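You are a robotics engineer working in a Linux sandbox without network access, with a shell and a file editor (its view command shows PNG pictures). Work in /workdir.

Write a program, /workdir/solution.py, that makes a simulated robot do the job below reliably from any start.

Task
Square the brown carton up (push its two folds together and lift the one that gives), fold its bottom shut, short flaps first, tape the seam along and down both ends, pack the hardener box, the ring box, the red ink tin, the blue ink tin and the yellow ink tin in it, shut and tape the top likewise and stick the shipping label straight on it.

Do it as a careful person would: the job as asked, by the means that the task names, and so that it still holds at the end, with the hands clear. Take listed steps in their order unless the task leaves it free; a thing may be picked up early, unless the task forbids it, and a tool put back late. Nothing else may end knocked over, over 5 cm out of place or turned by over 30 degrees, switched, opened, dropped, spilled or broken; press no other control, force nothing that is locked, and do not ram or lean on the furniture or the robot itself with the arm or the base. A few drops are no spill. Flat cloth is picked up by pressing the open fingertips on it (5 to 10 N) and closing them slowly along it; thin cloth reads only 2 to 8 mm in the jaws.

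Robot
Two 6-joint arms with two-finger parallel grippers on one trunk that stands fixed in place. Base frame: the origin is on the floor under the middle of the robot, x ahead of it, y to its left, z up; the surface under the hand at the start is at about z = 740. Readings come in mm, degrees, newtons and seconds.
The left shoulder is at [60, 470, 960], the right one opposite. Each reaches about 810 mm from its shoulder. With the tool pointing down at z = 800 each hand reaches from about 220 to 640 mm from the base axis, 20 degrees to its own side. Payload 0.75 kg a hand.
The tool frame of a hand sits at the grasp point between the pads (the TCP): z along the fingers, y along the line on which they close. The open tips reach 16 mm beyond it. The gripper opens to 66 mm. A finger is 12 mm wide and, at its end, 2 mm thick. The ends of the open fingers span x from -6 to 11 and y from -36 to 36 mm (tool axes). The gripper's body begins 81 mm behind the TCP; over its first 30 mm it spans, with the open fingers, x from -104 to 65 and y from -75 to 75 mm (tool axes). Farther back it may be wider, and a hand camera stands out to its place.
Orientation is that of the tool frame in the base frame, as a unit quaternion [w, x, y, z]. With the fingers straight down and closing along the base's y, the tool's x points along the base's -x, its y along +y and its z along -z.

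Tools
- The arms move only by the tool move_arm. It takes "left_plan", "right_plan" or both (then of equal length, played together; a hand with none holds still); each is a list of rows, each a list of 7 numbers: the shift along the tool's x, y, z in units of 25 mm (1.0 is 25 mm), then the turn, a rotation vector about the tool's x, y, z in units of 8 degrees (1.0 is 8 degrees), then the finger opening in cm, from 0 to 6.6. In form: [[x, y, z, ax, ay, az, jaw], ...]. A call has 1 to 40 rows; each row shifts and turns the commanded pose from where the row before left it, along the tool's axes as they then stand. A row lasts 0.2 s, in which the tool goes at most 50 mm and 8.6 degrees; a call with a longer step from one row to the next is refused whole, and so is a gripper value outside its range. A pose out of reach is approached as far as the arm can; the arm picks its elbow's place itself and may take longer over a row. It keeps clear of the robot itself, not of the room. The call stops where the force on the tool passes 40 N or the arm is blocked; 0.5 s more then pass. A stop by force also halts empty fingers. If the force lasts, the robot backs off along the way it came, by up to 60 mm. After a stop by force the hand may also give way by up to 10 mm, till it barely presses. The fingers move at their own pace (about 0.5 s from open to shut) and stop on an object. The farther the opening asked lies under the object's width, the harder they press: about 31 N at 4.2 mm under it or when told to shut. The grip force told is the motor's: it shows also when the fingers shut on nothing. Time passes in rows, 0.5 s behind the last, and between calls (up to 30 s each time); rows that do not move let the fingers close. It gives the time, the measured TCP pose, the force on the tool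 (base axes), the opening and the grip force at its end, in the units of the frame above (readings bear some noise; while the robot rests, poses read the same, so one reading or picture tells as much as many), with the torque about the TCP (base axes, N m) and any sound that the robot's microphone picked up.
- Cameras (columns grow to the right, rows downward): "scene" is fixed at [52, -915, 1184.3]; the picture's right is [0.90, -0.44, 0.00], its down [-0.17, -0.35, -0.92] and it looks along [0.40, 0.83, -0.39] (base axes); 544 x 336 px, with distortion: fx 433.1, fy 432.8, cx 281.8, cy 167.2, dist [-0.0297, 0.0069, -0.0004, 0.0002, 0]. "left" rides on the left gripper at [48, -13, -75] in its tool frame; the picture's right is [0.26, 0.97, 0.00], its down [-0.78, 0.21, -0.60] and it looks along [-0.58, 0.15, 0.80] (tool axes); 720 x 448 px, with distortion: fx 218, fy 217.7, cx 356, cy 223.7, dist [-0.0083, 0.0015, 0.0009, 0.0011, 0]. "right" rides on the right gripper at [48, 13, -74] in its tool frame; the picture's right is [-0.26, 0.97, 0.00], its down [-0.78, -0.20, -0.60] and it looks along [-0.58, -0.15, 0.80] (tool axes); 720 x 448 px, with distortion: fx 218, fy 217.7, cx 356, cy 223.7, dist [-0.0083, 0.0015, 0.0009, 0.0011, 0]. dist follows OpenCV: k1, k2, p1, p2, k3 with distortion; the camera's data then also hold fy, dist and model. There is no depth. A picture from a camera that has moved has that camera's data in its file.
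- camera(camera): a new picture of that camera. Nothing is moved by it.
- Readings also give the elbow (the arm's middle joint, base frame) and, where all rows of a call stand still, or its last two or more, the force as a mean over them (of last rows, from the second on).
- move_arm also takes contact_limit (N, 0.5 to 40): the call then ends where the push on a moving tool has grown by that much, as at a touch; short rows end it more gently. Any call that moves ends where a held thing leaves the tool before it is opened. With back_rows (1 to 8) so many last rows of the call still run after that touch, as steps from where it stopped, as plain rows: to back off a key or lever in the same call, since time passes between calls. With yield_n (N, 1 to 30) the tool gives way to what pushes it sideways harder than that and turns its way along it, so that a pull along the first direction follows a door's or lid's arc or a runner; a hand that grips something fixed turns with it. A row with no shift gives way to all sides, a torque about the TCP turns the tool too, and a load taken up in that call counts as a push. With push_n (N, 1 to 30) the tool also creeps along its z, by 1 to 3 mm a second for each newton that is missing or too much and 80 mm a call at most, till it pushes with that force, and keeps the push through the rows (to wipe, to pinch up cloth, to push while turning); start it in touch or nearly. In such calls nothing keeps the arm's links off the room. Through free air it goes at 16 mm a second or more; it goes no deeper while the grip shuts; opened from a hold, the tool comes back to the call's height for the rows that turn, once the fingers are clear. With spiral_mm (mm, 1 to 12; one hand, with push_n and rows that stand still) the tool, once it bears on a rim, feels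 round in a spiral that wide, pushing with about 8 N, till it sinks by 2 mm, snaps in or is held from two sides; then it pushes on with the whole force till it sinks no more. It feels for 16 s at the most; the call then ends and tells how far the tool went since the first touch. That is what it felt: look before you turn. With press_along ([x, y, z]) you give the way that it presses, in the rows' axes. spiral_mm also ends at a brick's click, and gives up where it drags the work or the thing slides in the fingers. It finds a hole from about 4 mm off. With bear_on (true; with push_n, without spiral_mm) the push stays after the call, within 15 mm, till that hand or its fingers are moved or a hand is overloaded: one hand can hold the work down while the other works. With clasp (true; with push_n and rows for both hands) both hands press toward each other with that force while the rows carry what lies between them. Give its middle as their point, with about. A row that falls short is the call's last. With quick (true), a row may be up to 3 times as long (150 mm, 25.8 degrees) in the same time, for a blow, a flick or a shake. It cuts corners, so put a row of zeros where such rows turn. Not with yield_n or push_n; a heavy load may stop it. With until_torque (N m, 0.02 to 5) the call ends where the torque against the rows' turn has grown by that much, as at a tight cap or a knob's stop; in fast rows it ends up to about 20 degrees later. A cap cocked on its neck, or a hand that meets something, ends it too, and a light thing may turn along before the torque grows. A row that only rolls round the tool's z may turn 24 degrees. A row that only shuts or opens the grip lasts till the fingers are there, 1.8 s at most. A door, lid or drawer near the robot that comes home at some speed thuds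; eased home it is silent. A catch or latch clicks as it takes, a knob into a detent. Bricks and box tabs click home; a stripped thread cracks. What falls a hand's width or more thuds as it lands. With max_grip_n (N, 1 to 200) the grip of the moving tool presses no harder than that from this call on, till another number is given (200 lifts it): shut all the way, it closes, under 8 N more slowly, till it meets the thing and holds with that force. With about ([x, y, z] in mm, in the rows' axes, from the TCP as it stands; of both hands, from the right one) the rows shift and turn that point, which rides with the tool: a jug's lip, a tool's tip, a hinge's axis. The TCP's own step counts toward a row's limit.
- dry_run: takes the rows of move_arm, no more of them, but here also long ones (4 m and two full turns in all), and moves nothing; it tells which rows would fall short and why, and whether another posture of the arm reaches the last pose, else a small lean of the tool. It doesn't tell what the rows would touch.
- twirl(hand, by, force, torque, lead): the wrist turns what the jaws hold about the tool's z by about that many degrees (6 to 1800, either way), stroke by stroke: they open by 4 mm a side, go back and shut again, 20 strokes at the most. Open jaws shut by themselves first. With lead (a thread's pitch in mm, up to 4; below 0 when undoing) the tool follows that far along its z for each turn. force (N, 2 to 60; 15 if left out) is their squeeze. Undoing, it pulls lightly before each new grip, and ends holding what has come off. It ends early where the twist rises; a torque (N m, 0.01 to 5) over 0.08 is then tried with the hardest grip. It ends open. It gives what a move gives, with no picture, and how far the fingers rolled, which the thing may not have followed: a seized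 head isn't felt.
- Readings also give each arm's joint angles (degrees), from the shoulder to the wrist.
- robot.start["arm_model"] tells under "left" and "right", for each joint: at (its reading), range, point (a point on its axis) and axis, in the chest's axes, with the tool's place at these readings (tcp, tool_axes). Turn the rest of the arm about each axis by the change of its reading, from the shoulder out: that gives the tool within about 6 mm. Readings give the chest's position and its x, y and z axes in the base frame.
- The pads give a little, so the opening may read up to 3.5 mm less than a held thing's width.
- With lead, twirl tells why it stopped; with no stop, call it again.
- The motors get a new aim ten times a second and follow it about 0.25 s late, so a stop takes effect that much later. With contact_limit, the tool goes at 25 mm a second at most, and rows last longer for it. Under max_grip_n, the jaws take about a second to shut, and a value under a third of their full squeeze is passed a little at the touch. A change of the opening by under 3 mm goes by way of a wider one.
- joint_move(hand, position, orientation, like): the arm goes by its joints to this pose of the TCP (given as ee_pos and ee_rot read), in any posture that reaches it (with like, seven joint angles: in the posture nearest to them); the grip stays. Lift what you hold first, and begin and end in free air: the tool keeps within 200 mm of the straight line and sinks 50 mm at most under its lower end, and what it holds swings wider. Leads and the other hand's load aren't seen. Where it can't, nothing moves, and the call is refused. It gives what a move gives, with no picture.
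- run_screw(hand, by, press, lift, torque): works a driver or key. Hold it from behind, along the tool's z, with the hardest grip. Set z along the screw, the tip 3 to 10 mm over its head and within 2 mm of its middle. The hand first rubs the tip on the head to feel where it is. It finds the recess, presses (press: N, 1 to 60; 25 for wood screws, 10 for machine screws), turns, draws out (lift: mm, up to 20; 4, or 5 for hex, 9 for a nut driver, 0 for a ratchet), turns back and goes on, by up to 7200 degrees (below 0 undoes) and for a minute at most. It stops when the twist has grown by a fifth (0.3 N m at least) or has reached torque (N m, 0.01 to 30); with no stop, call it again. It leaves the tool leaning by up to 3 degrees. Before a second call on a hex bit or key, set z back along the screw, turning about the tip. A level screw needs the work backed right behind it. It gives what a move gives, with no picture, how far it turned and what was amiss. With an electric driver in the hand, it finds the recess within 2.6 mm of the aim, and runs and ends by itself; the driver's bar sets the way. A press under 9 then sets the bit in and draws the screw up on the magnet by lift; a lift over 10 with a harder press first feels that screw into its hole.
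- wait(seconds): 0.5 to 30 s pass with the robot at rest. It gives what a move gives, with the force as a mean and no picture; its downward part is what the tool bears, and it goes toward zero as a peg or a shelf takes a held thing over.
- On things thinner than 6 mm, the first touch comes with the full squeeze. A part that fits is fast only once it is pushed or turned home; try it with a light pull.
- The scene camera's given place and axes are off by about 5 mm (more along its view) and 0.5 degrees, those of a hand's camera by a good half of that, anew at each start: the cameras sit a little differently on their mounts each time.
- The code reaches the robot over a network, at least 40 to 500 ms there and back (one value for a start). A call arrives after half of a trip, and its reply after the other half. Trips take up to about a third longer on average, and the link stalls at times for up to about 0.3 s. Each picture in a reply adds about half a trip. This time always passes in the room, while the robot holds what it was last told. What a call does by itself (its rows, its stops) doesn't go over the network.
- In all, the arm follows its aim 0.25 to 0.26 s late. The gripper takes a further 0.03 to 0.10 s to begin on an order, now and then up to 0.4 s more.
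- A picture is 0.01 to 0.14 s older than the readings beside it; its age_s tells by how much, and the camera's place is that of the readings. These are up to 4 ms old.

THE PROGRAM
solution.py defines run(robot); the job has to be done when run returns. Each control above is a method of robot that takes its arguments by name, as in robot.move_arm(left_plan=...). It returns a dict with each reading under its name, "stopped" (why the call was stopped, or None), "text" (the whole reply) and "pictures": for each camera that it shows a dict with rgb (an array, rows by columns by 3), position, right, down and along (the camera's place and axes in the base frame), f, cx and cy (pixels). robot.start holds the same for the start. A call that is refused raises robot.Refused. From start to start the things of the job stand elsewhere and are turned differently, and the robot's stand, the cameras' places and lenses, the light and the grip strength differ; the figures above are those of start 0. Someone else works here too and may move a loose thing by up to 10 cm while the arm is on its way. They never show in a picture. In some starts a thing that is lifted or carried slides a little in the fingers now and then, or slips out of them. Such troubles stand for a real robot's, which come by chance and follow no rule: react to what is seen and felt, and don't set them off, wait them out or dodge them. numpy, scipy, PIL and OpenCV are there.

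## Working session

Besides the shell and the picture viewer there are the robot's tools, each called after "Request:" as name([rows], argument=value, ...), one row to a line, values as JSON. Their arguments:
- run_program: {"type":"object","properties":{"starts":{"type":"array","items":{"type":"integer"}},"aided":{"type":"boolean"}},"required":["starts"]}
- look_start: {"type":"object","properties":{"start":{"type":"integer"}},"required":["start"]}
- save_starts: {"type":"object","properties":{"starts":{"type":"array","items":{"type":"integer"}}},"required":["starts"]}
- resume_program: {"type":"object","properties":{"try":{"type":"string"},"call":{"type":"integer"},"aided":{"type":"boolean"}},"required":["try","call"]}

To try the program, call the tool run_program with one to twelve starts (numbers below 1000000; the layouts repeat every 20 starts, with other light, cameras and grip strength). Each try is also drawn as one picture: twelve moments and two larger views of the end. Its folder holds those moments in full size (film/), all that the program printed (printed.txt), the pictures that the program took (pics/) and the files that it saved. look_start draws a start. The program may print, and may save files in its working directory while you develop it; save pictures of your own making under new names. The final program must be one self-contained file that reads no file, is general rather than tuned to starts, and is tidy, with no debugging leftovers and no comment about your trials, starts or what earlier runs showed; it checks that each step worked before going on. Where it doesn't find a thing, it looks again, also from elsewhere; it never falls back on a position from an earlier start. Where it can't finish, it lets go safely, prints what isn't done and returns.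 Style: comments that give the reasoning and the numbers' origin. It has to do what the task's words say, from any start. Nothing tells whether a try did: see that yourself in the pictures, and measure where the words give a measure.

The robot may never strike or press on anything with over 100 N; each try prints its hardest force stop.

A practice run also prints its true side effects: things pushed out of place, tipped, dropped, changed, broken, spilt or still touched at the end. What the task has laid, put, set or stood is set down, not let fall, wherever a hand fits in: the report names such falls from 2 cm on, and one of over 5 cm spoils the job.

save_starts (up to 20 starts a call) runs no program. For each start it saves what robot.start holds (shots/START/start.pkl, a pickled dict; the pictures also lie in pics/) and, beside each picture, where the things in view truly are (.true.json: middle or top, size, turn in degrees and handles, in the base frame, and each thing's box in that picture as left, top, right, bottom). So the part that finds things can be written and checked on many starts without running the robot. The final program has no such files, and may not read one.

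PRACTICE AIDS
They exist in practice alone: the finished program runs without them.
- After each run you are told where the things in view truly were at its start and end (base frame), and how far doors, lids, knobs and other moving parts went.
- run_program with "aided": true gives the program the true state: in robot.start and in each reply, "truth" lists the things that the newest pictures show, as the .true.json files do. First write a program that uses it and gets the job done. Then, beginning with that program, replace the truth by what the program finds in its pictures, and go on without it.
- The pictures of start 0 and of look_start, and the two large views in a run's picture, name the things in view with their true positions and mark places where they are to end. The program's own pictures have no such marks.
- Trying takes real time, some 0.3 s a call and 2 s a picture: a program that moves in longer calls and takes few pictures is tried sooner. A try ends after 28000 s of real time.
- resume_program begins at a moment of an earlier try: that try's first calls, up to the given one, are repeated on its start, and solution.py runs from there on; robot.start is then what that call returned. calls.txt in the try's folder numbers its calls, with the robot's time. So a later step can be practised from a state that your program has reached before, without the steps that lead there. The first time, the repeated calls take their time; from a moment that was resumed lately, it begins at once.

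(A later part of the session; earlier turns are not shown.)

```bash
cd /workdir; cat src/d_room.py src/e_carton.py src/dev.py
```

```text
# ----------------------------------------------------------------------------------------------
# Clearance: the arms are sets of balls, everything else a set of blocks.
# ----------------------------------------------------------------------------------------------

def block(frame, x, y, z):
    """A block from its extents along a frame's axes, as (pose of its middle, half sizes)."""
    low, high = np.sort(np.array([x, y, z], float), axis=1).T
    return frame @ Pose((low + high) / 2), (high - low) / 2


TABLE_BLOCK = block(Pose(), (0, 1500), (-1500, 1500), (TABLE - 300, TABLE))
STAND_BLOCK = block(Pose(), (-300, 170), (-700, 700), (500, 833))


def hand_balls(side, opening):
    """x, y, z and radius in the tool frame, measured in pictures of one hand by the other.
    The first FINGER_BALLS of them are the fingers."""
    balls = []
    for z, half_width, r in ((12, 7, 2.5), (3, 10, 4), (-10, 14, 6.5), (-28, 20, 10), (-52, 27, 14)):
        balls += [(a * (half_width - r), b * (opening / 2 + r), z, r) for a in (-1, 1) for b in (-1, 1)]
    balls += [(x, y, -86, 14) for x in (-7, 7) for y in np.linspace(-65, 65, 9)]
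    balls += [(x, y, z, 16) for x, z in ((-99, -111), (-104, -119), (-76, -122), (-78, -129)) for y in (-11, 11)]
    balls += [(-52, 0, -125, 16), (-12, 0, -115, 33), (30, 0, -90, 12), (52, 13 * MIRROR[side], -82, 14),
              (0, 0, -160, 38), (0, 0, -HAND, 40)]
    return np.array(balls, float)


FINGER_BALLS = 20


def arm_balls(side, q, opening, held=None):
    """The balls of the hand, of what it holds and of the two links, in the base frame."""
    tool, points, _ = chain(side, q)
    balls = hand_balls(side, opening)
    if held is not None:
        balls = np.vstack([balls, held])
    links = np.vstack([np.linspace(points[3], points[2], 7)[1:], np.linspace(points[2], points[1], 6)[1:4]])
    return np.vstack([np.column_stack([tool @ balls[:, :3], balls[:, 3]]),
                      np.column_stack([links, np.full(len(links), 40.0)])])


def gap_to_blocks(balls, blocks):
    if not blocks:
        return np.inf
    middles = np.array([pose.p for pose, _ in blocks])
    turns = np.array([pose.R for pose, _ in blocks])
    halves = np.array([half for _, half in blocks])
    beyond = np.abs((balls[None, :, :3] - middles[:, None]) @ turns) - halves[:, None]
    distance = np.linalg.norm(np.maximum(beyond, 0), axis=2) + np.minimum(beyond.max(2), 0)
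    return (distance - balls[:, 3]).min()


LATTICE = np.array(list(product((-1, 0, 1), repeat=3)), float)


def gap_of_blocks(blocks, others):
    """Between two sets of blocks, judged at the corners and at the middles of edges and faces."""
    def specks(these):
        return np.pad(np.vstack([pose @ (LATTICE * half) for pose, half in these]), ((0, 0), (0, 1)))

    return min(gap_to_blocks(specks(blocks), others), gap_to_blocks(specks(others), blocks))


def gap_between(balls, others):
    distance = np.linalg.norm(balls[:, None, :3] - others[None, :, :3], axis=2)
    return (distance - balls[:, None, 3] - others[None, :, 3]).min()


def ease(arm, poses, blocks, opening=OPEN, held=None, touched=(), others=None, near=None):
    """How freely an arm passes through tool poses: the least of its gaps (mm) and joint margins
    (degrees), with the joint angles at the first pose. The fingers may meet the `touched` blocks.
    Of the two wrist postures it takes the better, or the one nearest to `near`."""
    first = inverse(arm.side, poses[0], near)
    flipped = np.r_[first[:3], wrap(first[3] + 180), -first[4], wrap(first[5] + 180)]
    best = None
    for start in ([first, flipped] if near is None else [first]):
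        track = [start]
        for pose in poses[1:]:
            q = inverse(arm.side, pose, track[-1])
            track.append(track[-1] + wrap(q - track[-1]))
        # With the wrist straight, its two rolls line up and must spin to follow a small turn.
        margin = min(min(joint_margin(q - arm.offsets) - 4, abs(q[4])) for q in track)
        if best is None or margin > best[0] + 10 or margin > best[0] < 10:
            best = margin, track
    room, track = best
    for q in track:
        if room < -30:
            break
        balls = arm_balls(arm.side, q, opening, held)
        room = min(room, gap_to_blocks(balls, [STAND_BLOCK, *blocks]),
                   gap_to_blocks(balls[FINGER_BALLS:], [TABLE_BLOCK, *touched]))
        if others is not None:
            room = min(room, gap_between(balls, others) - 10)
    return room, track[0]


# About how far the hand's farthest part goes (mm) for each degree of each joint.
SWEEP = vec(10, 10, 8, 3.5, 3.8, 2)


def route(start, end, gap, wanted=25.0):
    """Joint angles (one row for each arm) to pass on the way from start to end so that gap(q)
    stays over `wanted`; near the two ends it may be as small as it is there. Two trees of free
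    moves grow till they meet."""
    ends = [(q, gap(q) - 2) for q in (start, end)]
    if gap(end) < 0:
        raise Trouble("an arm has no room where it should go")

    def apart(a, b):
        return np.linalg.norm((a - b) * SWEEP, axis=-1).max(-1)

    def clear(q):
        return gap(q) >= min(wanted, *(there + 0.1 * apart(q, at) for at, there in ends))

    def reach(a, b):
        last = a
        for q in np.linspace(a, b, int(apart(a, b) / 15) + 2)[1:]:
            if not clear(q):
                return last, False
            last = q
        return b, True

    if reach(start, end)[1]:
        return [end]
    chance = np.random.default_rng(0)
    trees = [[start]], [[end]]
    for k in range(1500):
        spread = min(10 + k / 3, 90)
        low = np.clip(np.minimum(start, end) - spread, JOINT_MIN + 12, JOINT_MAX - 6)
        high = np.clip(np.maximum(start, end) + spread, JOINT_MIN + 12, JOINT_MAX - 6)
        aim = chance.uniform(low, high)
        for tree in (trees[k % 2], trees[1 - k % 2]):
            branch = tree[np.argmin(apart(np.array([branch[-1] for branch in tree]), aim))]
            aim, met = reach(branch[-1], aim)
            tree.append(branch + [aim])
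        if met:
            rest, way = trees[0][-1][1:] + trees[1][-1][-2::-1], [start]
            while rest:
                skip = next((i for i in range(len(rest) - 1, 0, -1) if reach(way[-1], rest[i])[1]), 0)
                way.append(rest[skip])
                rest = rest[skip + 1:]
            return way[1:]
    raise Trouble("an arm finds no free way")


def balls_of(arm, q=None):
    q = arm.q if q is None else q
    return arm_balls(arm.side, q + arm.offsets, max(arm.jaw, arm.width), arm.held)


def travel(rig, blocks, **ends):
    """Take one or both arms through free air to poses or to joint angles."""
    arms = [rig.arms[side] for side in ends]
    end = np.array([arm.joints_for(e) if isinstance(e, Pose) else e for arm, e in zip(arms, ends.values())])
    resting = [balls_of(arm) for arm in rig.arms.values() if arm not in arms]
    blocks = [TABLE_BLOCK, STAND_BLOCK, *blocks]

    def gap(joints):
        moving = [balls_of(arm, q) for arm, q in zip(arms, joints)]
        return min(gap_to_blocks(np.vstack(moving), blocks), gap_between(*moving, *resting) - 10)

    way = route(np.array([arm.goal_q for arm in arms]), end, gap)
    stopped = rig.move(**{side: [joints[k] for joints in way] for k, side in enumerate(ends)})
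    if stopped:
        raise Trouble(f"an arm was stopped on its way ({stopped})")


def attitude(lean, azimuth, spin):
    """The tool pointing down, its x turned to the heading `spin`, then leaned so that its body
    goes toward the heading `azimuth`."""
    return rot(heading(azimuth + 90), lean) @ axes(-Z, heading(spin))


def homeward(arm, point):
    """The heading from a point to an arm's shoulder."""
    return atan2(*(SHOULDER[arm.side] - point)[1::-1])


def touching(point, R, contact=TIP * Z):
    """The tool pose of orientation R that brings the tool's point `contact` to a place."""
    return Pose(point - R @ contact, R)


def roomiest(options):
    """Of options that each begin with their room."""
    return max(options, key=lambda option: option[0], default=(-np.inf,))


def best(options, what, least=0.0):
    """What follows the room in the roomiest option."""
    choice = roomiest(options)
    note(what, choice)
    if choice[0] < least:
        raise Trouble(f"there is no room to {what}")
    return choice[1:]


# ----------------------------------------------------------------------------------------------
# The carton, squared up
# ----------------------------------------------------------------------------------------------

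BOARD = 3.5
HALF_LENGTH, HALF_WIDTH = 113.5, 83.5       # to the walls' outer faces
SHORT_HINGE, LONG_HINGE = 46.5, 50.5        # from the middle to the flaps' creases
HALF_HEIGHT = LONG_HINGE + BOARD / 2        # to the outer face of a shut end
FLAP = 80.0
ENDS, FLANKS = (0, 1), (2, 3)               # its walls, facing +x, -x, +y and -y
END_OF = {"left": 1, "right": 0}            # the walls on each hand's side
FLANK_OF = {"left": 2, "right": 3}


class Carton:
    """Its frame sits in its middle, x along its length and z toward the end that is worked on.
    The angles of that end's flaps are `upper` (0 open, 90 shut); `shear` turns the end walls."""

    name = "carton"

    def __init__(self, pose, upper=(0, 0, 0, 0), lower=(0, 0, 0, 0), shear=0.0):
        self.pose, self.upper, self.lower, self.shear = pose, np.array(upper, float), lower, shear

    def but(self, **changes):
        return Carton(**{**vars(self), **changes})

    def wall(self, k):
        """A frame in the middle of a wall, x pointing outward."""
        if k in ENDS:
            inner_face = Pose((HALF_LENGTH - BOARD) * heading(180 * k), rot_z(180 * k + self.shear))
        else:
            inner_face = Pose((HALF_WIDTH - BOARD) * heading(180 * k + 90 + self.shear), rot_z(180 * k + 90))
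        return self.pose @ inner_face @ Pose(BOARD / 2 * X)

    def flap(self, k, angle, upper=True):
        """A frame in the middle of a flap's crease: x out of its outer face, z toward its edge."""
        hinge = SHORT_HINGE if k in ENDS else LONG_HINGE
        return self.wall(k) @ Pose(R=rot_x(0 if upper else 180)) @ Pose(hinge * Z, rot_y(-angle))

    def wall_block(self, k):
        half, high = (HALF_WIDTH - 2, SHORT_HINGE) if k in ENDS else (HALF_LENGTH - 2, LONG_HINGE)
        return block(self.wall(k), (-BOARD / 2, BOARD / 2), (-half, half), (-high, high))

    def flap_block(self, k, upper=True):
        half = 76.5 if k in ENDS else 106.5
        frame = self.flap(k, (self.upper if upper else self.lower)[k], upper)
        return block(frame, (-BOARD / 2, BOARD / 2), (-half, half), (0, FLAP))

    @property
    def blocks(self):
        return [part for k in range(4) for part in (self.wall_block(k), self.flap_block(k), self.flap_block(k, False))]

    @property
    def place(self):
        return vec(*self.pose.p[:2], self.pose.yaw)

    def at(self, x, y, yaw, tilt=np.eye(3), above=0.0):
        """The same carton at another place, with its lowest point on or above the table."""
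        turned = self.but(pose=Pose((x, y, 0), rot_z(yaw) @ tilt))
        lowest = min(pose.p[2] - np.abs(pose.R[2]) @ half for pose, half in turned.blocks)
        return turned.but(pose=turned.pose.moved((TABLE + above - lowest) * Z))


def on_table(x, y, yaw, height=0.0):
    return Pose((x, y, TABLE + height), rot_z(yaw))


def lying(x, y, yaw, angle):
    """The carton on its front wall, whose middle is at x, y, with the end walls raised by an angle."""
    r = HALF_WIDTH - BOARD
    return Carton(on_table(x, y, yaw) @ Pose((r * cos(angle), 0, BOARD + r * sin(angle)), rot_x(90)), shear=angle - 90)


import pickle as _pk, time as _tm
class Logged:
    """Development wrapper: logs every call."""
    def __init__(self, robot, base=0):
        self._r=robot; self.start=robot.start; self.Refused=robot.Refused; self.n=base; self.log=[]; self.truth={}
        self._take(robot.start); self.last=robot.start; self.t0=_tm.time(); self.time=robot.start.get('time',0)
    def _take(self,r):
        if r.get('pictures'): self.fresh=r.get('truth',[])
        for t in r.get('truth',[]):
            self.truth[t['name']]=dict(t,n=self.n) if r.get('pictures') or t['name'] not in self.truth else self.truth[t['name']]
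    def __getattr__(self,name):
        f=getattr(self._r,name)
        def call(**kw):
            self.n+=1
            r=f(**kw); self._take(r); self.last=r; self.time=r.get('time',self.time)
            e={k:v for k,v in r.items() if k!='pictures'}
            e['pictures']={}
            for c,p in r.get('pictures',{}).items():
                fn=f'c{self.n:03d}_{c}.png'
                if not MOCK: cv2.imwrite(fn,p['rgb'][:,:,::-1])
                e['pictures'][c]={**{k:v for k,v in p.items() if k!='rgb'},'file':fn}
            self.log.append(dict(n=self.n,call=name,kw=kw,reply=e,wall=_tm.time()-self.t0))
            for ln in r.get('text','').split('\n'):
                if 'out of reach' in ln: say(ln[:200])
            if r.get('stopped'): say('stopped:',r['stopped'])
            if r.get('heard'): say('heard',r['heard'])
            return r
        return call
    def dump(self):
        _pk.dump(dict(start={k:v for k,v in self.start.items()},log=self.log),open('log.pkl','wb'))
np.set_printoptions(precision=1,suppress=True,linewidth=200)
DEV={}; MOCK=False; RESUME=None
def say(*a):
    r=DEV['rig'].robot; ln=' '.join([f'[{r.n} {r.time:.0f}s]',*[('%.2f'%x if isinstance(x,float) else str(x)) for x in a]])
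    if MOCK: print(ln)
    else: open('dev.txt','a').write(ln+'\n')
def note(what,vals):
    say(' .',what,*[f'P{v.p.round()}z{v.R[:,2].round(2).tolist()}y{v.yaw:.0f}' if isinstance(v,Pose) else v.round() if isinstance(v,np.ndarray) and v.size>3 else v for v in vals if isinstance(v,(Pose,np.ndarray,float,int,str))])
def checkpoint(name):
    rig,bench=DEV['rig'],DEV['bench']; r=rig.robot
    if r.log and r.log[-1]['call']!='move_arm': rig.stay(rig.left)
    memo={}
    def enc(o):
        if isinstance(o,(View,Logged)): return None
        if isinstance(o,dict): return {k:enc(v) for k,v in o.items()}
        if isinstance(o,(list,tuple)): return type(o)(enc(v) for v in o)
        if type(o).__name__ in globals() and hasattr(o,'__dict__'):
            if id(o) not in memo: memo[id(o)]=m={'__class__':type(o).__name__}; m.update(enc(o.__dict__))
            return memo[id(o)]
        return o
    _pk.dump(dict(n=r.n,truth=r.truth,dev=enc(DEV)),open(f'ck_{name}.pkl','wb'))
    say(f'CHECKPOINT {name} wall={_tm.time()-r.t0:.0f}')
def thaw(path):
    d=_pk.load(open('/workdir/runs/'+path,'rb')); memo={}
    def dec(o):
        if isinstance(o,dict) and '__class__' in o:
            if id(o) not in memo:
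                memo[id(o)]=x=object.__new__(globals()[o['__class__']]); x.__dict__.update({k:dec(v) for k,v in o.items() if k!='__class__'})
            return memo[id(o)]
        if isinstance(o,dict): return {k:dec(v) for k,v in o.items()}
        if isinstance(o,(list,tuple)): return type(o)(dec(v) for v in o)
        return o
    return d,dec(d['dev'])
def gauge():
    T=DEV['rig'].robot.truth
    if 'brown carton back wall' in T:
        t=T['brown carton']; b=T['brown carton back wall']
        DEV['G']=DEV['bench'].carton.pose@Pose([1.3,0,0])@on_table(*t['centre'][:2],atan2(b['pivot'][1]-t['centre'][1],b['pivot'][0]-t['centre'][0])).inv()
def tell(tag='',cam=None):
    if MOCK: return
    rig=DEV['rig']; r=rig.robot
    for c in (cam or '').split(): rig.look(c)
    T=r.truth; s=tag+':'
    for a in rig.arms.values(): s+=f' {a.side[0].upper()} err{a.pose.p-a.goal.p} F{a.force.round()} w{a.width:.0f}'
    def now(n):
        n='brown carton '+n
        return ('%.0f'%T[n]['now']+('' if r.n-T[n].get('n',0)<4 else '?')) if n in T else '-'
    if 'G' in DEV and 'brown carton left wall' in T:
        a,b=[DEV['G']@vec(*T[f'brown carton {k} wall']['centre']) for k in SIDES]
        s+=f" | C{((a+b)/2).round()} y{atan2(*(b-a)[1::-1]):.1f}"
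        s+=' W '+now('left wall')+'/'+now('right wall')+' B '+' '.join(now(k+' bottom flap') for k in ('left','right','front','back'))+' T '+' '.join(now(k+' top flap') for k in ('left','right','front','back'))
    say(s)
def run(robot):
    if RESUME:
        d,dev=thaw(RESUME); DEV.update(dev); rig=DEV['rig']; rig.robot=Logged(robot,d['n']); rig.robot.truth={**d['truth'],**rig.robot.truth}
    else:
        DEV['rig']=rig=Rig(Logged(robot)); DEV['bench']=Bench(rig)
    try: main(DEV['bench'])
    except Exception:
        import traceback; print(traceback.format_exc()[-700:]); say(traceback.format_exc()[-700:])
    finally: rig.robot.dump()
def gshow(tag,cams='scene'):
    tell(tag,cams)
    if MOCK: return
    rig=DEV['rig']; g=rig.robot.truth['red tape gun']; P=rig.right.pose@GUN_HELD.inv()
    say('      gun err',P.inv()@(DEV['G']@vec(*g['centre']))-vec(-141.5,46,29),'lack',rig.right.shortfall()[0],[t for t in rig.robot.fresh if 'tape' in t['name'] and 'gun' not in t['name']])
```

```bash
cd /workdir; cat src/j_square.py src/k_turn.py exp/p4.py
```

```text
# ----------------------------------------------------------------------------------------------
# Squaring the carton up. Places are given in the flat carton's frame.
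# ----------------------------------------------------------------------------------------------

# The way up: the end walls' angle, the push along the diagonal between the folds and the push
# down the right wall (N), and the leans of the left and of the right hand. The diagonal's lever
# grows with the angle, so the push falls off; the left hand leans away from the rising wall.
RISE = np.array([(2, 22, 0, 19, 18), (7, 22, 0, 19, 18), (13, 17, 0, 20, 18), (20, 12, 0, 22, 18), (30, 8, 0, 24, 16),
                 (45, 5, 1, 28, 13), (60, 4, 2, 32, 10), (72, 3, 3, 36, 8), (80, 2, 4, 40, 6), (88, 1.5, 4, 48, 4)])
# The four creases spring back by 45 degrees, so they are bent that far past square.
OVERBENT = 135


def at_left_fold(flat, lean):
    """The toe stands on the table. At a lean of 19 degrees the heel is then as high as the crease."""
    return flat @ touching(vec(-110, 0, (TOE - HEEL)[0] * sin(lean)), attitude(lean, 180, 180), HEEL)


def at_right_fold(flat, angle):
    """The heel on the crease. In the flat carton the push has a lever of only 3.2 mm, and each
    millimetre that a fingertip is off its crease takes half a millimetre from that."""
    lean = np.interp(angle, RISE[:, 0], RISE[:, 4])
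    return flat @ touching(vec(110 + 160 * cos(angle), 0, BOARD + 160 * sin(angle)), attitude(lean, 0, 0), HEEL)


def squaring_room(bench, place):
    rig, flat, blocks = bench.rig, on_table(*place), bench.blocks(bench.carton)
    swept = [part for angle in (2, OVERBENT) for part in lying(*place, angle).blocks]
    room = min(gap_of_blocks(swept, [STAND_BLOCK, *blocks]), bench.inset(flat.p) - 70, bench.inset(flat @ (160 * X)) - 70)
    if room < 0:
        return room
    return min(room, ease(rig.left, [at_left_fold(flat, lean) for lean in RISE[[0, -1], 3]], blocks)[0],
               ease(rig.right, [at_right_fold(flat, angle) for angle in (2, 80, OVERBENT)], blocks)[0])


def squaring_place(bench):
    """Where both hands have room for the whole move, best square to the robot and close by."""
    now = vec(*bench.carton.pose.p[:2], bench.carton.pose.yaw)
    places = [now, *product(range(300, 440, 20), range(-220, -50, 20), (-100, -90, -80))]
    return best([(min(squaring_room(bench, place), 22) - np.linalg.norm(place - now) / 25 + 4 * (place is now), place)
                 for place in places], "square the carton up", -5)[0]


def drag_flat(bench, target):
    """Slide the flat carton along with a hand on each half: fingertips grip better than the table.
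    False if the carton was no longer in its place."""
    rig, start, blocks = bench.rig, bench.carton.pose, bench.blocks(bench.carton)
    grips, above = {}, {}
    for arm, x, z in ((rig.left, -80, 8), (rig.right, 200, 12)):
        options = []
        for y, lean, spin in product((0, -40, 40), (5, 20, 33), (0, 180)):
            azimuth = homeward(arm, start @ vec(x, y, z)) - start.yaw
            grip = touching(vec(x, y, z), attitude(lean, azimuth, azimuth + spin))
            room, q = ease(arm, [(start @ grip).moved(70 * Z), start @ grip, target @ grip], blocks)
            options.append((min(room, 25) - lean / 10 - abs(y) / 20 - spin / 100, grip, q))
        grips[arm.side], above[arm.side] = best(options, "slide the carton along", -5)
    travel(rig, bench.blocks(), **above)
    if not bench.stayed(bench.carton, [rig.look(camera) for camera in rig.mounts], within=15):
        return False
    rig.move(step=12, **{side: [(start @ grip).moved(5 * Z), Press(start @ grip, -5 * Z)] for side, grip in grips.items()})
    rig.work(limit=4, within=13, **{side: [Press(start.toward(target, part) @ grip, -5 * Z) for part in (0.3, 0.65, 1)]
                                   for side, grip in grips.items()})
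    rig.move(step=12, **{arm.side: [arm.pose, arm.pose.moved(60 * Z)] for arm in rig.arms.values()})
    bench.carton.pose = target
    return True


def rising(flat, angle, diagonal, downward, lean):
    """Both hands' goals for a line of RISE."""
    push = -diagonal * unit((220 + 160 * cos(angle), 0, 160 * sin(angle))) - downward * vec(cos(angle), 0, sin(angle))
    return (Press(at_left_fold(flat, lean), flat.R @ vec(-push[0], 0, -2 - diagonal / 7)),
            Press(at_right_fold(flat, angle), flat.R @ push))


def raise_walls(rig, flat, angle, harder):
    """From above the two folds: push them together, lift the right one and take it over."""
    along, left, right = flat.R[:, 0], rig.left, rig.right
    flat = flat.moved(-6 * along)           # the right hand shoves the carton against the left one
    stop, beside = Press(at_left_fold(flat, 19), -2 * Z), at_right_fold(flat, angle).moved(13 * along)
    rig.move(stop.moved(15 * Z), beside.moved(15 * Z), step=15)
    rig.settle(left, right)
    rig.move(stop, beside, step=5)
    rig.settle(right, within=0.7, tries=3)
    rig.move(right=Press(at_right_fold(flat, angle), -2 * along), step=4)
    goals = [rising(flat, max(there, angle), diagonal + harder * (there < 10), downward, lean)
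             for there, diagonal, downward, lean, _ in RISE[RISE[:, 0] > angle - 4]]
    for stretch, step in ((goals[:2], 3), (goals[2:], 6)):
        if stretch:
            rig.move(*map(list, zip(*stretch)), step=step)
            tell("rise", "scene")
    stop = left.goal
    rig.move(left=stop.moved(6 * Z - 15 * along), step=4)
    rig.move(left=stop.moved(130 * Z - 170 * along))
    rig.move(right=[Press(at_right_fold(flat, over), -3 * Z) for over in (105, 120, OVERBENT + 1)], step=8)
    rig.stay(right, 20)                     # held there, the creases set a little more
    tell("over", "scene")
    rig.move(right=[at_right_fold(flat, back).moved(up * Z) for back, up in ((120, 0), (105, 0), (95, 1), (88, 50))], step=8)


def square_up(bench):
    rig, flat = bench.rig, bench.carton
    place, angle, failures = None, 2.0, 0
    for _ in range(10):
        if bench.carton is flat:
            place = squaring_place(bench)
            if np.linalg.norm(place[:2] - flat.pose.p[:2]) > 1 and not drag_flat(bench, on_table(*place)):
                continue
        frame = on_table(*place)
        travel(rig, bench.blocks(), left=at_left_fold(frame, 22).ahead(-90), right=at_right_fold(frame, angle).ahead(-80))
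        if bench.carton is flat:
            if not bench.stayed(flat, [rig.look(camera) for camera in rig.mounts], within=12):
                continue
            frame = flat.pose
        raise_walls(rig, frame, angle, min(3 * failures, 6))
        *place, angle = bench.sight_carton(lambda numbers: lying(*numbers[:3], np.clip(numbers[3], 2, 110)),
                                           [*frame.p[:2], frame.yaw, 85], [20, 25, 6, 25])
        tell("squared")
        if angle > 76:                      # the short flaps, folded in between the walls, do the rest
            return
        failures += 1
        if angle < 8:
            bench.carton, flat.pose, angle = flat, on_table(*place), 2.0
    raise Trouble("the carton does not stay square")


# ----------------------------------------------------------------------------------------------
# Turning the carton: it is too wide for the jaws, so both hands clasp it by opposite walls.
# ----------------------------------------------------------------------------------------------

CLASP = 8.0     # N; the empty carton weighs about 1
LIFT = 22.0     # the arms hang up to 10 mm low when stretched


def on_wall(carton, k, roll, lean):
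    """The open fingertips on the middle of a wall. They hold up to a lean of 35 degrees."""
    corner = HEEL if lean > 0 else TOE
    tool = touching((PAD - corner)[0] * Z, axes(-X * cos(lean) - Z * sin(lean), -Z), corner)
    return carton.wall(k) @ Pose(R=rot_x(roll)) @ tool


def turning(carton, start, place, axis, turn):
    """The carton at even stages of a turn about one of its axes that ends upright at a place.
    On the way it swerves from the robot's stand."""
    stages = []
    for part in np.linspace(0, 1, abs(turn) // 15 + 1):
        stage = carton.at(*(start + part * (place - start)), rot(axis, (part - 1) * turn), LIFT)
        while 0 < part < 1 and gap_of_blocks(stage.blocks, [STAND_BLOCK]) < 20:
            stage.pose = stage.pose.moved(4 * X)
        stages.append(stage)
    return stages


def clasp_options(bench, arm, k, stages, rolls, leans):
    """Room, roll, first and last lean, and joint angles for one hand to take a wall through stages."""
    blocks, options = bench.blocks(bench.carton), []
    stages = stages[::len(stages) // 6 + 1]
    for roll, (first, last) in product(rolls, leans):
        poses = [on_wall(stage, k, roll, lean) for stage, lean in zip(stages, np.linspace(first, last, len(stages)))]
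        before, after = (poses[i].moved(25 * stages[i].wall(k).R[:, 0] - LIFT * Z) for i in (0, -1))
        room, q = ease(arm, [before, *poses, after], blocks)
        options.append((min(room, 20) - abs(roll) / 30, roll, first, last, q))
    return options


def turn_plan(bench, stages, walls, rolls, leans):
    """The room for a turn, the stages, and each hand's wall and way to clasp it."""
    gap = gap_of_blocks([part for stage in [*stages[1:], stages[-1].at(*stages[-1].place)] for part in stage.blocks],
                        [STAND_BLOCK, *bench.blocks(bench.carton)])
    if gap < 0:
        return gap - 50, stages, None
    clasps = {side: (k, *roomiest(clasp_options(bench, bench.rig.arms[side], k, stages, rolls, leans)))
              for side, k in walls.items()}
    return min(gap, *(clasp[1] for clasp in clasps.values())), stages, clasps


def turn_over(bench, stages, clasps):
    rig, ways, outward, start = bench.rig, {}, {}, {}
    for side, (k, _, roll, first, last, q) in clasps.items():
        way = [Press(on_wall(stage, k, roll, lean), -CLASP * stage.wall(k).R[:, 0])
               for stage, lean in zip(stages, np.linspace(first, last, len(stages)))]
        ways[side] = [Press(way[0].moved(-LIFT * Z), way[0].force), *way, Press(way[-1].moved(-LIFT * Z), way[-1].force)]
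        outward[side] = stages[-1].wall(k).R[:, 0]
        start[side] = q - rig.arms[side].error(q)
        rig.arms[side].jaw = OPEN
    travel(rig, bench.blocks(), **start)
    rig.move(step=10, **{side: way[0].moved(-1.5 * way[0].force) for side, way in ways.items()})
    rig.settle(rig.left, rig.right)
    rig.move(step=5, **{side: [way[0].moved(0), way[0]] for side, way in ways.items()})
    tell("clasp", "scene")
    half = len(stages) // 2 + 2
    rig.move(step=15, turn=4, **{side: way[1:half] for side, way in ways.items()})
    tell("mid", "scene")
    rig.move(step=15, turn=4, **{side: way[half:-1] for side, way in ways.items()})
    tell("over", "scene")
    rig.move(step=4, **{side: [way[-1], way[-1].moved(0), way[-1].moved(25 * outward[side])] for side, way in ways.items()})
    bench.carton = stages[-1].at(*stages[-1].place)


def stand_on_end(bench, next_place):
    """Roll the squared carton on to its top flaps, so that its bottom is up."""
    carton, options, plans = bench.carton.but(shear=0.0), [], []
    for place in product((320, 350, 380, 405), (-95, -75, -50), (-72, -62)):
        standing = carton.at(*place)
        room = min(footing(bench, standing), pinch_plan(bench, [standing, carton.at(*next_place)])[0])
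        options.append((room - np.linalg.norm(place - vec(350, -70, -66)) / 15, place))
    for room, place in sorted(options, reverse=True)[:8]:
        plan = turn_plan(bench, turning(carton, carton.place, place, X, -90), END_OF,
                         range(-75, 76, 15), [(lean, lean) for lean in (18, 26, 33)])
        plans.append((min(room, plan[0]) + room / 10, *plan[1:]))
    turn_over(bench, *best(plans, "stand the carton on end", -3))
    note("place", (bench.carton.place,))
    bench.sight_standing()

def main(bench):
    bench.survey(); gauge(); checkpoint('survey')
    clear_space(bench,200); checkpoint('clear')
    square_up(bench); checkpoint('square')
    place=taping_place(bench); stand_on_end(bench,place); checkpoint('stood')
    fold_short_flaps(bench,place); bench.sight_standing((15,15,5,5)); checkpoint('short')
    fold_long_flaps(bench); bench.sight_standing((1,1,15,15)); checkpoint('long')
    take_gun(bench); gshow('gun','scene right'); checkpoint('gun')
```

```bash
cd /workdir; cat src/l_flaps.py src/m_tape.py; sed -n 60,210p src/h_survey.py
```

```text
# ----------------------------------------------------------------------------------------------
# Folding the flaps of the end that is up
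# ----------------------------------------------------------------------------------------------

PINCH_DEPTH = 32.0


def footing(bench, carton):
    """How far a standing carton is from all else; a corner may jut 50 mm over the table's edge."""
    feet = [carton.pose @ vec(x * HALF_LENGTH, y * HALF_WIDTH, 0) for x in (-1, 1) for y in (-1, 1)]
    return min(gap_of_blocks(carton.blocks, [STAND_BLOCK, *bench.blocks(bench.carton)]), min(map(bench.inset, feet)) + 50)


def astride(carton, k, lean, x, z):
    """The jaws across an end wall, their middle x outside its crease and their tips z above it.
    The hand leans along the wall, which lifts its camera over the long flaps."""
    azimuth = 90 * np.sign(lean)
    return carton.wall(k) @ touching(vec(x, 0, SHORT_HINGE + z) - 8 * heading(azimuth), attitude(abs(lean), azimuth, azimuth))


def pinch_plan(bench, stages):
    """The room to pinch both end walls and take the carton through stages, and for each hand
    its lean and its joint angles at the start."""
    blocks, plan = bench.blocks(bench.carton), {}
    for side, k in END_OF.items():
        options = []
        for lean in (14, 22, 30, -14, -22, -30):
            poses = [astride(stages[0], k, lean, 62, 55), astride(stages[0], k, lean, -20, 20),
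                     *(astride(stage, k, lean, -20, -PINCH_DEPTH) for stage in stages), astride(stages[-1], k, lean, -20, 35)]
            room, q = ease(bench.rig.arms[side], poses, blocks)
            options.append((min(room, 22) - abs(lean) / 8, lean, q))
        plan[side] = roomiest(options)
    return min(choice[0] for choice in plan.values()), {side: choice[1:] for side, choice in plan.items()}


def fold_short_flaps(bench, place):
    """A flap keeps only about 55 % of a bend. So each is folded in with the inner finger and then
    pinched against its wall, to 165 degrees, after which it rests shut. While they have hold of
    the walls, the hands slide the carton to a place."""
    rig, carton = bench.rig, bench.carton.but(shear=bench.carton.shear / 2)
    stages = [carton.but(shear=0.0).at(*(carton.place + part * (place - carton.place))) for part in np.linspace(0, 1, 4)]
    plan, = best([pinch_plan(bench, stages)], "fold the short flaps", -6)

    def go(spots, **options):
        # The robot stops when the flap gives way between the jaws, as if they had lost something.
        goals = {side: [astride(stage, END_OF[side], lean, x, z) for stage, x, z in spots] for side, (lean, _) in plan.items()}
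        if rig.move(**goals, **options):
            rig.move(**{side: way[-1] for side, way in goals.items()}, **options)

    rig.left.jaw = rig.right.jaw = OPEN
    travel(rig, bench.blocks(), **{side: q - rig.arms[side].error(q) for side, (_, q) in plan.items()})
    go([(carton, 55, 55)])
    rig.settle(rig.left, rig.right)
    go([(carton, 35 - 55 * sin(a - 4), 55 * cos(a - 4)) for a in range(0, 91, 15)] + [(stages[0], -24, -PINCH_DEPTH)], step=9)
    tell("in", "scene")
    for opening in (45, 28, 12, 12):
        rig.left.jaw = rig.right.jaw = opening
        go([(stages[0], 3 - opening / 2, -PINCH_DEPTH)], step=4, max_grip_n=15)
    tell("pinched", "scene left right")
    pinched = all(8 < arm.width < 20 for arm in rig.arms.values())
    if pinched:
        go([(stage, -3, 2 - PINCH_DEPTH) for stage in stages[1:]], step=8, turn=3)
        tell("carried", "scene")
    carton = stages[-1] if pinched else stages[0]
    rig.left.jaw = rig.right.jaw = OPEN
    go([(carton, -20, 4 - PINCH_DEPTH), (carton, -20, 35)], step=7, max_grip_n=200)
    bench.carton = carton.but(upper=[90, 90, *carton.upper[2:]])
    return pinched


def behind_flap(carton, k, angle, R):
    """The shut fingertips on the outside of a long flap, which takes 0.27 N m to fold."""
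    flap, radius = carton.flap(k, angle), 66 - max(angle, 0) / 9
    return Press(touching(flap @ vec(4, 0, radius), R), -flap.R[:, 0] * 270 / radius * (angle > carton.upper[k] + 5))


def long_flap_plan(bench, carton):
    """The room to fold both long flaps, and for each hand its attitude and first joint angles."""
    blocks, plan, others = bench.blocks(bench.carton), {}, None
    for side, k in FLANK_OF.items():
        arm, outward, options = bench.rig.arms[side], carton.wall(k).yaw, []
        for lean, swerve, spin in product((35, 50), (0, -30, 30, -55, 55), (180, 135, 225, 0)):
            R = attitude(lean, outward + swerve, outward + swerve + spin)
            poses = [behind_flap(carton, k, angle, R) for angle in (carton.upper[k] - 22, 45, 90)]
            room, q = ease(arm, poses, blocks, 0, others=others)
            room = min(room, gap_to_blocks(arm_balls(side, q, 0), carton.blocks) + 8)
            options.append((min(room, 18) - abs(swerve) / 30 - abs(spin - 180) / 90, R, q))
        plan[side] = _, R, q = roomiest(options)
        others = arm_balls(side, inverse(side, behind_flap(carton, k, 90, R), q), 0)
    return min(choice[0] for choice in plan.values()), {side: choice[1:] for side, choice in plan.items()}


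def fold_long_flaps(bench):
    """Both at once, so that the two pushes cancel. The flaps spring back to about 49 degrees."""
    rig, carton = bench.rig, bench.carton
    plan, = best([long_flap_plan(bench, carton)], "fold the long flaps", -6)
    rig.left.jaw = rig.right.jaw = 0
    travel(rig, bench.blocks(), **{side: q - rig.arms[side].error(q) for side, (_, q) in plan.items()})
    rig.settle(rig.left, rig.right)
    rig.work(**{side: [behind_flap(carton, FLANK_OF[side], angle, R) for angle in np.linspace(carton.upper[FLANK_OF[side]] - 2, 89, 9)]
                for side, (R, _) in plan.items()})
    tell("shut", "scene")
    rig.move(step=10, **{side: [behind_flap(carton, FLANK_OF[side], angle, R).moved(up * Z) for angle, up in ((60, 0), (25, 20))]
                         for side, (R, _) in plan.items()})
    bench.carton = carton.but(upper=[90, 90, 49, 49])


# ----------------------------------------------------------------------------------------------
# Taping. The right hand runs the gun up the +x end wall, along the seam and down the other end.
# ----------------------------------------------------------------------------------------------

ROLLER, ROLLER_RADIUS = vec(0, 0, 29), 12.0
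# The tool in the gun's frame. It is taken as flat as the table allows; lifted, the gun then swings
# in the jaws till its handle bears on the hand, and stays so.
GUN_TAKEN = Pose((-203, 33.5, 22), axes(X * sin(38) - Z * cos(38), X))
GUN_HELD = Pose((-208.7, 33.5, 15.5), axes(X * sin(58) - Z * cos(58), X))
GUN_BALLS = np.array([(0, 0, 15, 14), (0, 0, 43, 14), (-35, 15, 19, 25), (-105.5, 59, 29, 60)]
                     + [(x, 34, 29, 20) for x in (-185, -215, -245, -278)], float)
TAIL = 60.0                                 # how far the tape goes down each end
STEEP, UPRIGHT, TRAILING = 94.0, 78.0, 38.0  # the handle's elevation at the first end, on top and at the other end
SIDE_X, TOP_Z = HALF_LENGTH + ROLLER_RADIUS, HALF_HEIGHT + ROLLER_RADIUS


def gun_at(carton, x, z, elevation):
    """The gun with its roller's middle over the seam, its handle raised on the leading side."""
    return carton.pose @ touching(vec(x, 0, z), axes(-Y, X * cos(elevation) - Z * sin(elevation)), ROLLER)


def across_seam(carton, height):
    """The open fingers, one on each long flap, near the end that is taped last."""
    return carton.pose @ touching(vec(-70, 0, HALF_HEIGHT + height), attitude(33, 180, 180), TOE)


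def beside_seam(carton, height):
    return carton.pose @ touching(vec(-20, 60, HALF_HEIGHT + height), attitude(33, 90, 270), HEEL)


def taping_room(bench, carton):
    rig, blocks, low = bench.rig, bench.blocks(bench.carton, bench.gun), HALF_HEIGHT - TAIL
    stroke = [(SIDE_X + 25, low, STEEP), (SIDE_X, TOP_Z + 15, UPRIGHT), (0, TOP_Z, UPRIGHT), (-100, TOP_Z, 70),
              (-SIDE_X - 8, TOP_Z, TRAILING), (-SIDE_X - 8, low, TRAILING), (-SIDE_X - 25, low, 80)]
    held = np.column_stack([GUN_HELD.inv() @ GUN_BALLS[:, :3], GUN_BALLS[:, 3]])
    room, q = ease(rig.right, [gun_at(carton, *spot) @ GUN_HELD for spot in stroke], blocks, 22, held)
    return min(room, ease(rig.left, [across_seam(carton, 70), across_seam(carton, 0), beside_seam(carton, 30)], blocks)[0]), q


def taping_place(bench):
    options = []
    for place in product(range(320, 410, 20), range(-120, -55, 15), (-22, -28, -34)):
        carton = bench.carton.at(*place)
        room = min(footing(bench, carton), taping_room(bench, carton)[0], pinch_plan(bench, [carton])[0] + 5)
        options.append((room - np.linalg.norm(place - vec(365, -85, -26)) / 15, vec(*place)))
    return best(options, "tape the carton", -5)[0]


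def holds_gun(arm):
    return 15 < arm.width < 34


def take_gun(bench):
    rig, arm, gun = bench.rig, bench.rig.right, bench.gun
    for _ in range(5):
        arm.jaw = 50
        travel(rig, bench.blocks(), right=(gun.pose @ GUN_TAKEN).moved(90 * Z))
        if not bench.stayed(gun, [rig.look("right"), rig.look("scene")]):
            continue
        grasp = gun.pose @ GUN_TAKEN
        for height in (35, 0):
            rig.move(right=grasp.moved(height * Z), step=12)
            rig.settle(arm)
        rig.grip(arm, 0, max_grip_n=200)
        if holds_gun(arm):
            arm.load, arm.load_point = 4.0, GUN_HELD.inv() @ vec(-120, 45, 29)
            rig.move(right=grasp.moved(80 * Z), step=10)
            rig.move(right=grasp.moved(120 * Z))
            if holds_gun(arm):
                arm.held = np.column_stack([GUN_HELD.inv() @ GUN_BALLS[:, :3], GUN_BALLS[:, 3]])
                return
        arm.load = 0.0
        rig.grip(arm, OPEN)
        rig.move(right=grasp.moved(120 * Z))
    raise Trouble("the tape gun could not be picked up")


def put_gun_back(bench):
    """Its head meets the table first, and it swings back in the jaws as the hand goes on down."""
    rig, arm, gun = bench.rig, bench.rig.right, bench.gun
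    grasp = gun.pose @ GUN_TAKEN
    travel(rig, bench.blocks(gun), right=grasp.moved(115 * Z))
    rig.settle(arm)
    rig.move(right=grasp.moved(60 * Z), step=8)
    arm.load, arm.held, arm.touch_point = 0.0, None, TIP * Z
    rig.move(right=[grasp.moved(10 * Z), Press(grasp, -3 * Z)], step=8)
    tell("gun down", "scene")
    rig.grip(arm, 50)
    rig.move(right=arm.pose.moved(90 * Z), step=15)
    bench.stayed(gun, [rig.look("right"), rig.look("scene")])
def table_corner(views):
    """A frame in the table's near left corner, x along its left edge."""
    plan = Plan(views, "light", TABLE, x=(60, 760), y=(-820, 800))
    light = plan.image > 0
    near = np.argmax(light.mean(1) > 0.3 * light.mean(1).max())
    left = np.argmax(np.cumsum((light[near:].mean(0) - 0.5) * (plan.points[0, :, 1] > 200)))
    # Tiles keep each piece of the outline ahead of the cameras.
    tiles = [slab((x, x + 100), (y - 100, y), (0, 0)) for x, y in [(x, 0) for x in range(100, 500, 100)]
             + [(0, y) for y in range(0, -1100, -100)]]
    numbers, _ = fit(lambda numbers: [(views, "light", [on_table(*numbers) @ tile for tile in tiles])],
                     [*plan.points[near, left, :2], 0], [20, 20, 2], [STAND_BLOCK], reaches=(25, 12, 6))
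    return on_table(*numbers)


# Tool places (x, y, z) and attitudes from which the hands see the whole table. They differ in
# every joint, so that the calibration can tell the joints' errors apart.
SURVEY = {"left": [(250, 50, 1000, 15, 150, 180), (250, 300, 950, 60, 90, 150), (450, 250, 1050, 15, 330, 90),
                   (500, 250, 1000, 60, 60, 60), (250, -50, 900, 60, 60, 60), (400, 250, 1050, 30, 180, 0),
                   (350, -50, 1000, 30, 180, 330), (250, 200, 1000, 60, 180, 330)],
          "right": [(500, -300, 950, 15, 180, 60), (450, -200, 1000, 45, 270, 150), (300, -150, 900, 45, 90, 270),
                    (350, -300, 950, 60, 150, 270), (200, -300, 1050, 45, 180, 0), (350, -650, 1100, 0, 0, 180),
                    (220, -580, 1000, 55, 240, 230), (350, -550, 1050, 45, 270, 150)]}
# Until they are found, low things may be anywhere and the leaflet anywhere at the back.
UNKNOWN = [block(Pose(), (0, 900), (-900, 900), (700, 830)), block(Pose(), (620, 900), (-600, 100), (700, 1020))]
SIGHT = rot_y(-8) @ Z       # the middle of the part of a hand's picture that the fingers leave free


class Bench:
    """What is where on the table."""

    def __init__(self, rig):
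        self.rig = rig
        self.hardener = small_box("hardener box", "orange", 120, 36, 32)
        self.ring_box = small_box("ring box", "green", 75, 56, 24)
        self.tins = [ink_tin(paint) for paint in ("red", "blue", "yellow")]
        self.items = [self.ring_box, *self.tins, self.hardener]
        self.carton, self.gun, self.feeder, self.leaflet = flat_carton(), tape_gun(), label_feeder(), leaflet()
        self.table = None
        self.packed = []

    def blocks(self, *without):
        things = [self.carton, self.gun, self.feeder, self.leaflet, *self.items]
        return [part for thing in things if thing.pose and thing not in (*without, *self.packed) for part in thing.blocks]

    def inset(self, point):
        """How far a point lies inside the table's near and left edges."""
        x, y, _ = self.table.inv() @ point
        return min(x, -y)

    def survey(self):
        rig, views = self.rig, []
        for places in zip(*SURVEY.values()):
            travel(rig, UNKNOWN, **{side: Pose(place[:3], attitude(*place[3:])) for side, place in zip(SIDES, places)})
            views += [rig.look(side) for side in SIDES]
        views.append(rig.look("scene"))
        whiten(rig, views)
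        place, _ = Plan(views, "card", TABLE + 10).match(FLAT, self.carton.yaws)
        place, agreement = calibrate(rig, views, place)
        note("calibration", (agreement,))
        if agreement < 0.75:
            raise Trouble("the flat carton was not seen clearly")
        self.carton.pose, self.table = on_table(*place), table_corner(views)
        # The gun and the red tin share a colour, as do the leaflet's pictures and the carton.
        left, right, back = dict(y=(-250, 560)), dict(x=(130, 850), y=(-850, -250)), dict(x=(place[0] + 170, 950))
        for thing, area in [(self.leaflet, back), (self.feeder, left), (self.gun, right), *[(i, left) for i in self.items]]:
            thing.pose, agreement = thing.sought(views, **area)
            if agreement < 0.35:
                self.find(thing, **area)

    def viewpoint(self, arm, target, azimuth, lean, distance, others=None):
        """Joint angles at which a hand's camera looks at a point, from about the given side."""
        options, blocks = [], self.blocks()
        for swerve, tilt, spin, nearer in product((0, -30, 30, -60, 60), (0, -15, 15), range(0, 360, 90), (0, 60)):
            R = attitude(lean + tilt, azimuth + swerve, azimuth + swerve + spin)
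            pose = touching(target - (distance - nearer) * R @ SIGHT, R, arm.eye.p)
            room, q = ease(arm, [pose], blocks, held=arm.held, others=others)
            cost = (abs(swerve) + 2 * abs(tilt) + nearer / 2 + spin % 180 / 3 + np.abs(q - arm.q).max() / 5) / 20
            options.append((min(room, 20) - cost, q))
        return best(options, "look", -10)[0]

    def view_from(self, arm, target, azimuth, lean, distance):
        others = balls_of(self.rig.right if arm is self.rig.left else self.rig.left)
        travel(self.rig, self.blocks(), **{arm.side: self.viewpoint(arm, target, azimuth, lean, distance, others)})
        return self.rig.look(arm.side)

    def find(self, thing, **area):
        """Look for a thing from several sides, round where it was last seen."""
        middle = thing.blocks[0][0].p
        arm = self.rig.left if middle[1] > -50 else self.rig.right
        area = area or dict(x=(middle[0] - 220, middle[0] + 220), y=(middle[1] - 300, middle[1] + 300))
        views = []
        for swerve in (0, 70, -70):
            views.append(self.view_from(arm, middle, homeward(arm, middle) + swerve, 30, 380))
            pose, agreement = thing.sought(views, self.blocks(thing), **area)
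            if agreement > 0.4:
                thing.pose = pose
                return
        raise Trouble(f"the {thing.name} was not found")

    def stayed(self, thing, views, within=8.0):
        """Bring a thing's pose up to date from close by. False if it is not where it was."""
        before = thing.pose
        pose, agreement = thing.fitted(views, before, self.blocks(thing))
        note(thing.name, (agreement, pose.p - before.p))
        if agreement < 0.4:
            self.find(thing)
            return False
        thing.pose = pose
        return np.linalg.norm(pose.p - before.p) < within and abs(wrap(pose.yaw - before.yaw)) < within

    def views_round(self, target, swerve=0, lean=40, distance=400):
        """Pictures of a point from all three cameras."""
        rig = self.rig
        left = self.viewpoint(rig.left, target, homeward(rig.left, target) - swerve, lean, distance)
        right = self.viewpoint(rig.right, target, homeward(rig.right, target) + 40 + swerve, lean, distance,
                               balls_of(rig.left, left))
        travel(rig, self.blocks(), left=left, right=right)
        return [rig.look(camera) for camera in rig.mounts]

    def sight_carton(self, model, start, spread):
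        """Find the numbers for which model(numbers) is the carton as it now stands."""
        def solids(numbers):
            return [corners(part) for part in model(numbers).blocks]

        views, self.carton = [], model(start)
        blocks = [STAND_BLOCK, *self.blocks(self.carton)]
        for swerve in (0, 40):
            views += self.views_round(self.carton.pose.p, swerve)
            for rough in (False, True):
                guess = cover_best(views, "taped card", solids, start, 3 * np.array(spread)) if rough else start
                numbers, agreement = fit(lambda numbers: [(views, "taped card", solids(numbers))], guess, spread, blocks)
                note("carton", (agreement, numbers))
                if agreement > 0.65:
                    self.carton = model(numbers)
                    return numbers
        raise Trouble("the carton does not stand as it should")

    def sight_standing(self, flaps=(3, 3, 3, 3)):
        """Bring the standing carton up to date; `flaps` is how uncertain its upper flaps' angles are."""
        carton = self.carton

        def model(numbers):
            return carton.but(pose=Pose((*numbers[:2], carton.pose.p[2]), rot_z(numbers[2])),
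                              shear=numbers[3], upper=numbers[4:])

        self.sight_carton(model, [*carton.place, carton.shear, *carton.upper], [20, 20, 8, 4, *flaps])
        tell("seen")
        return self.carton
```

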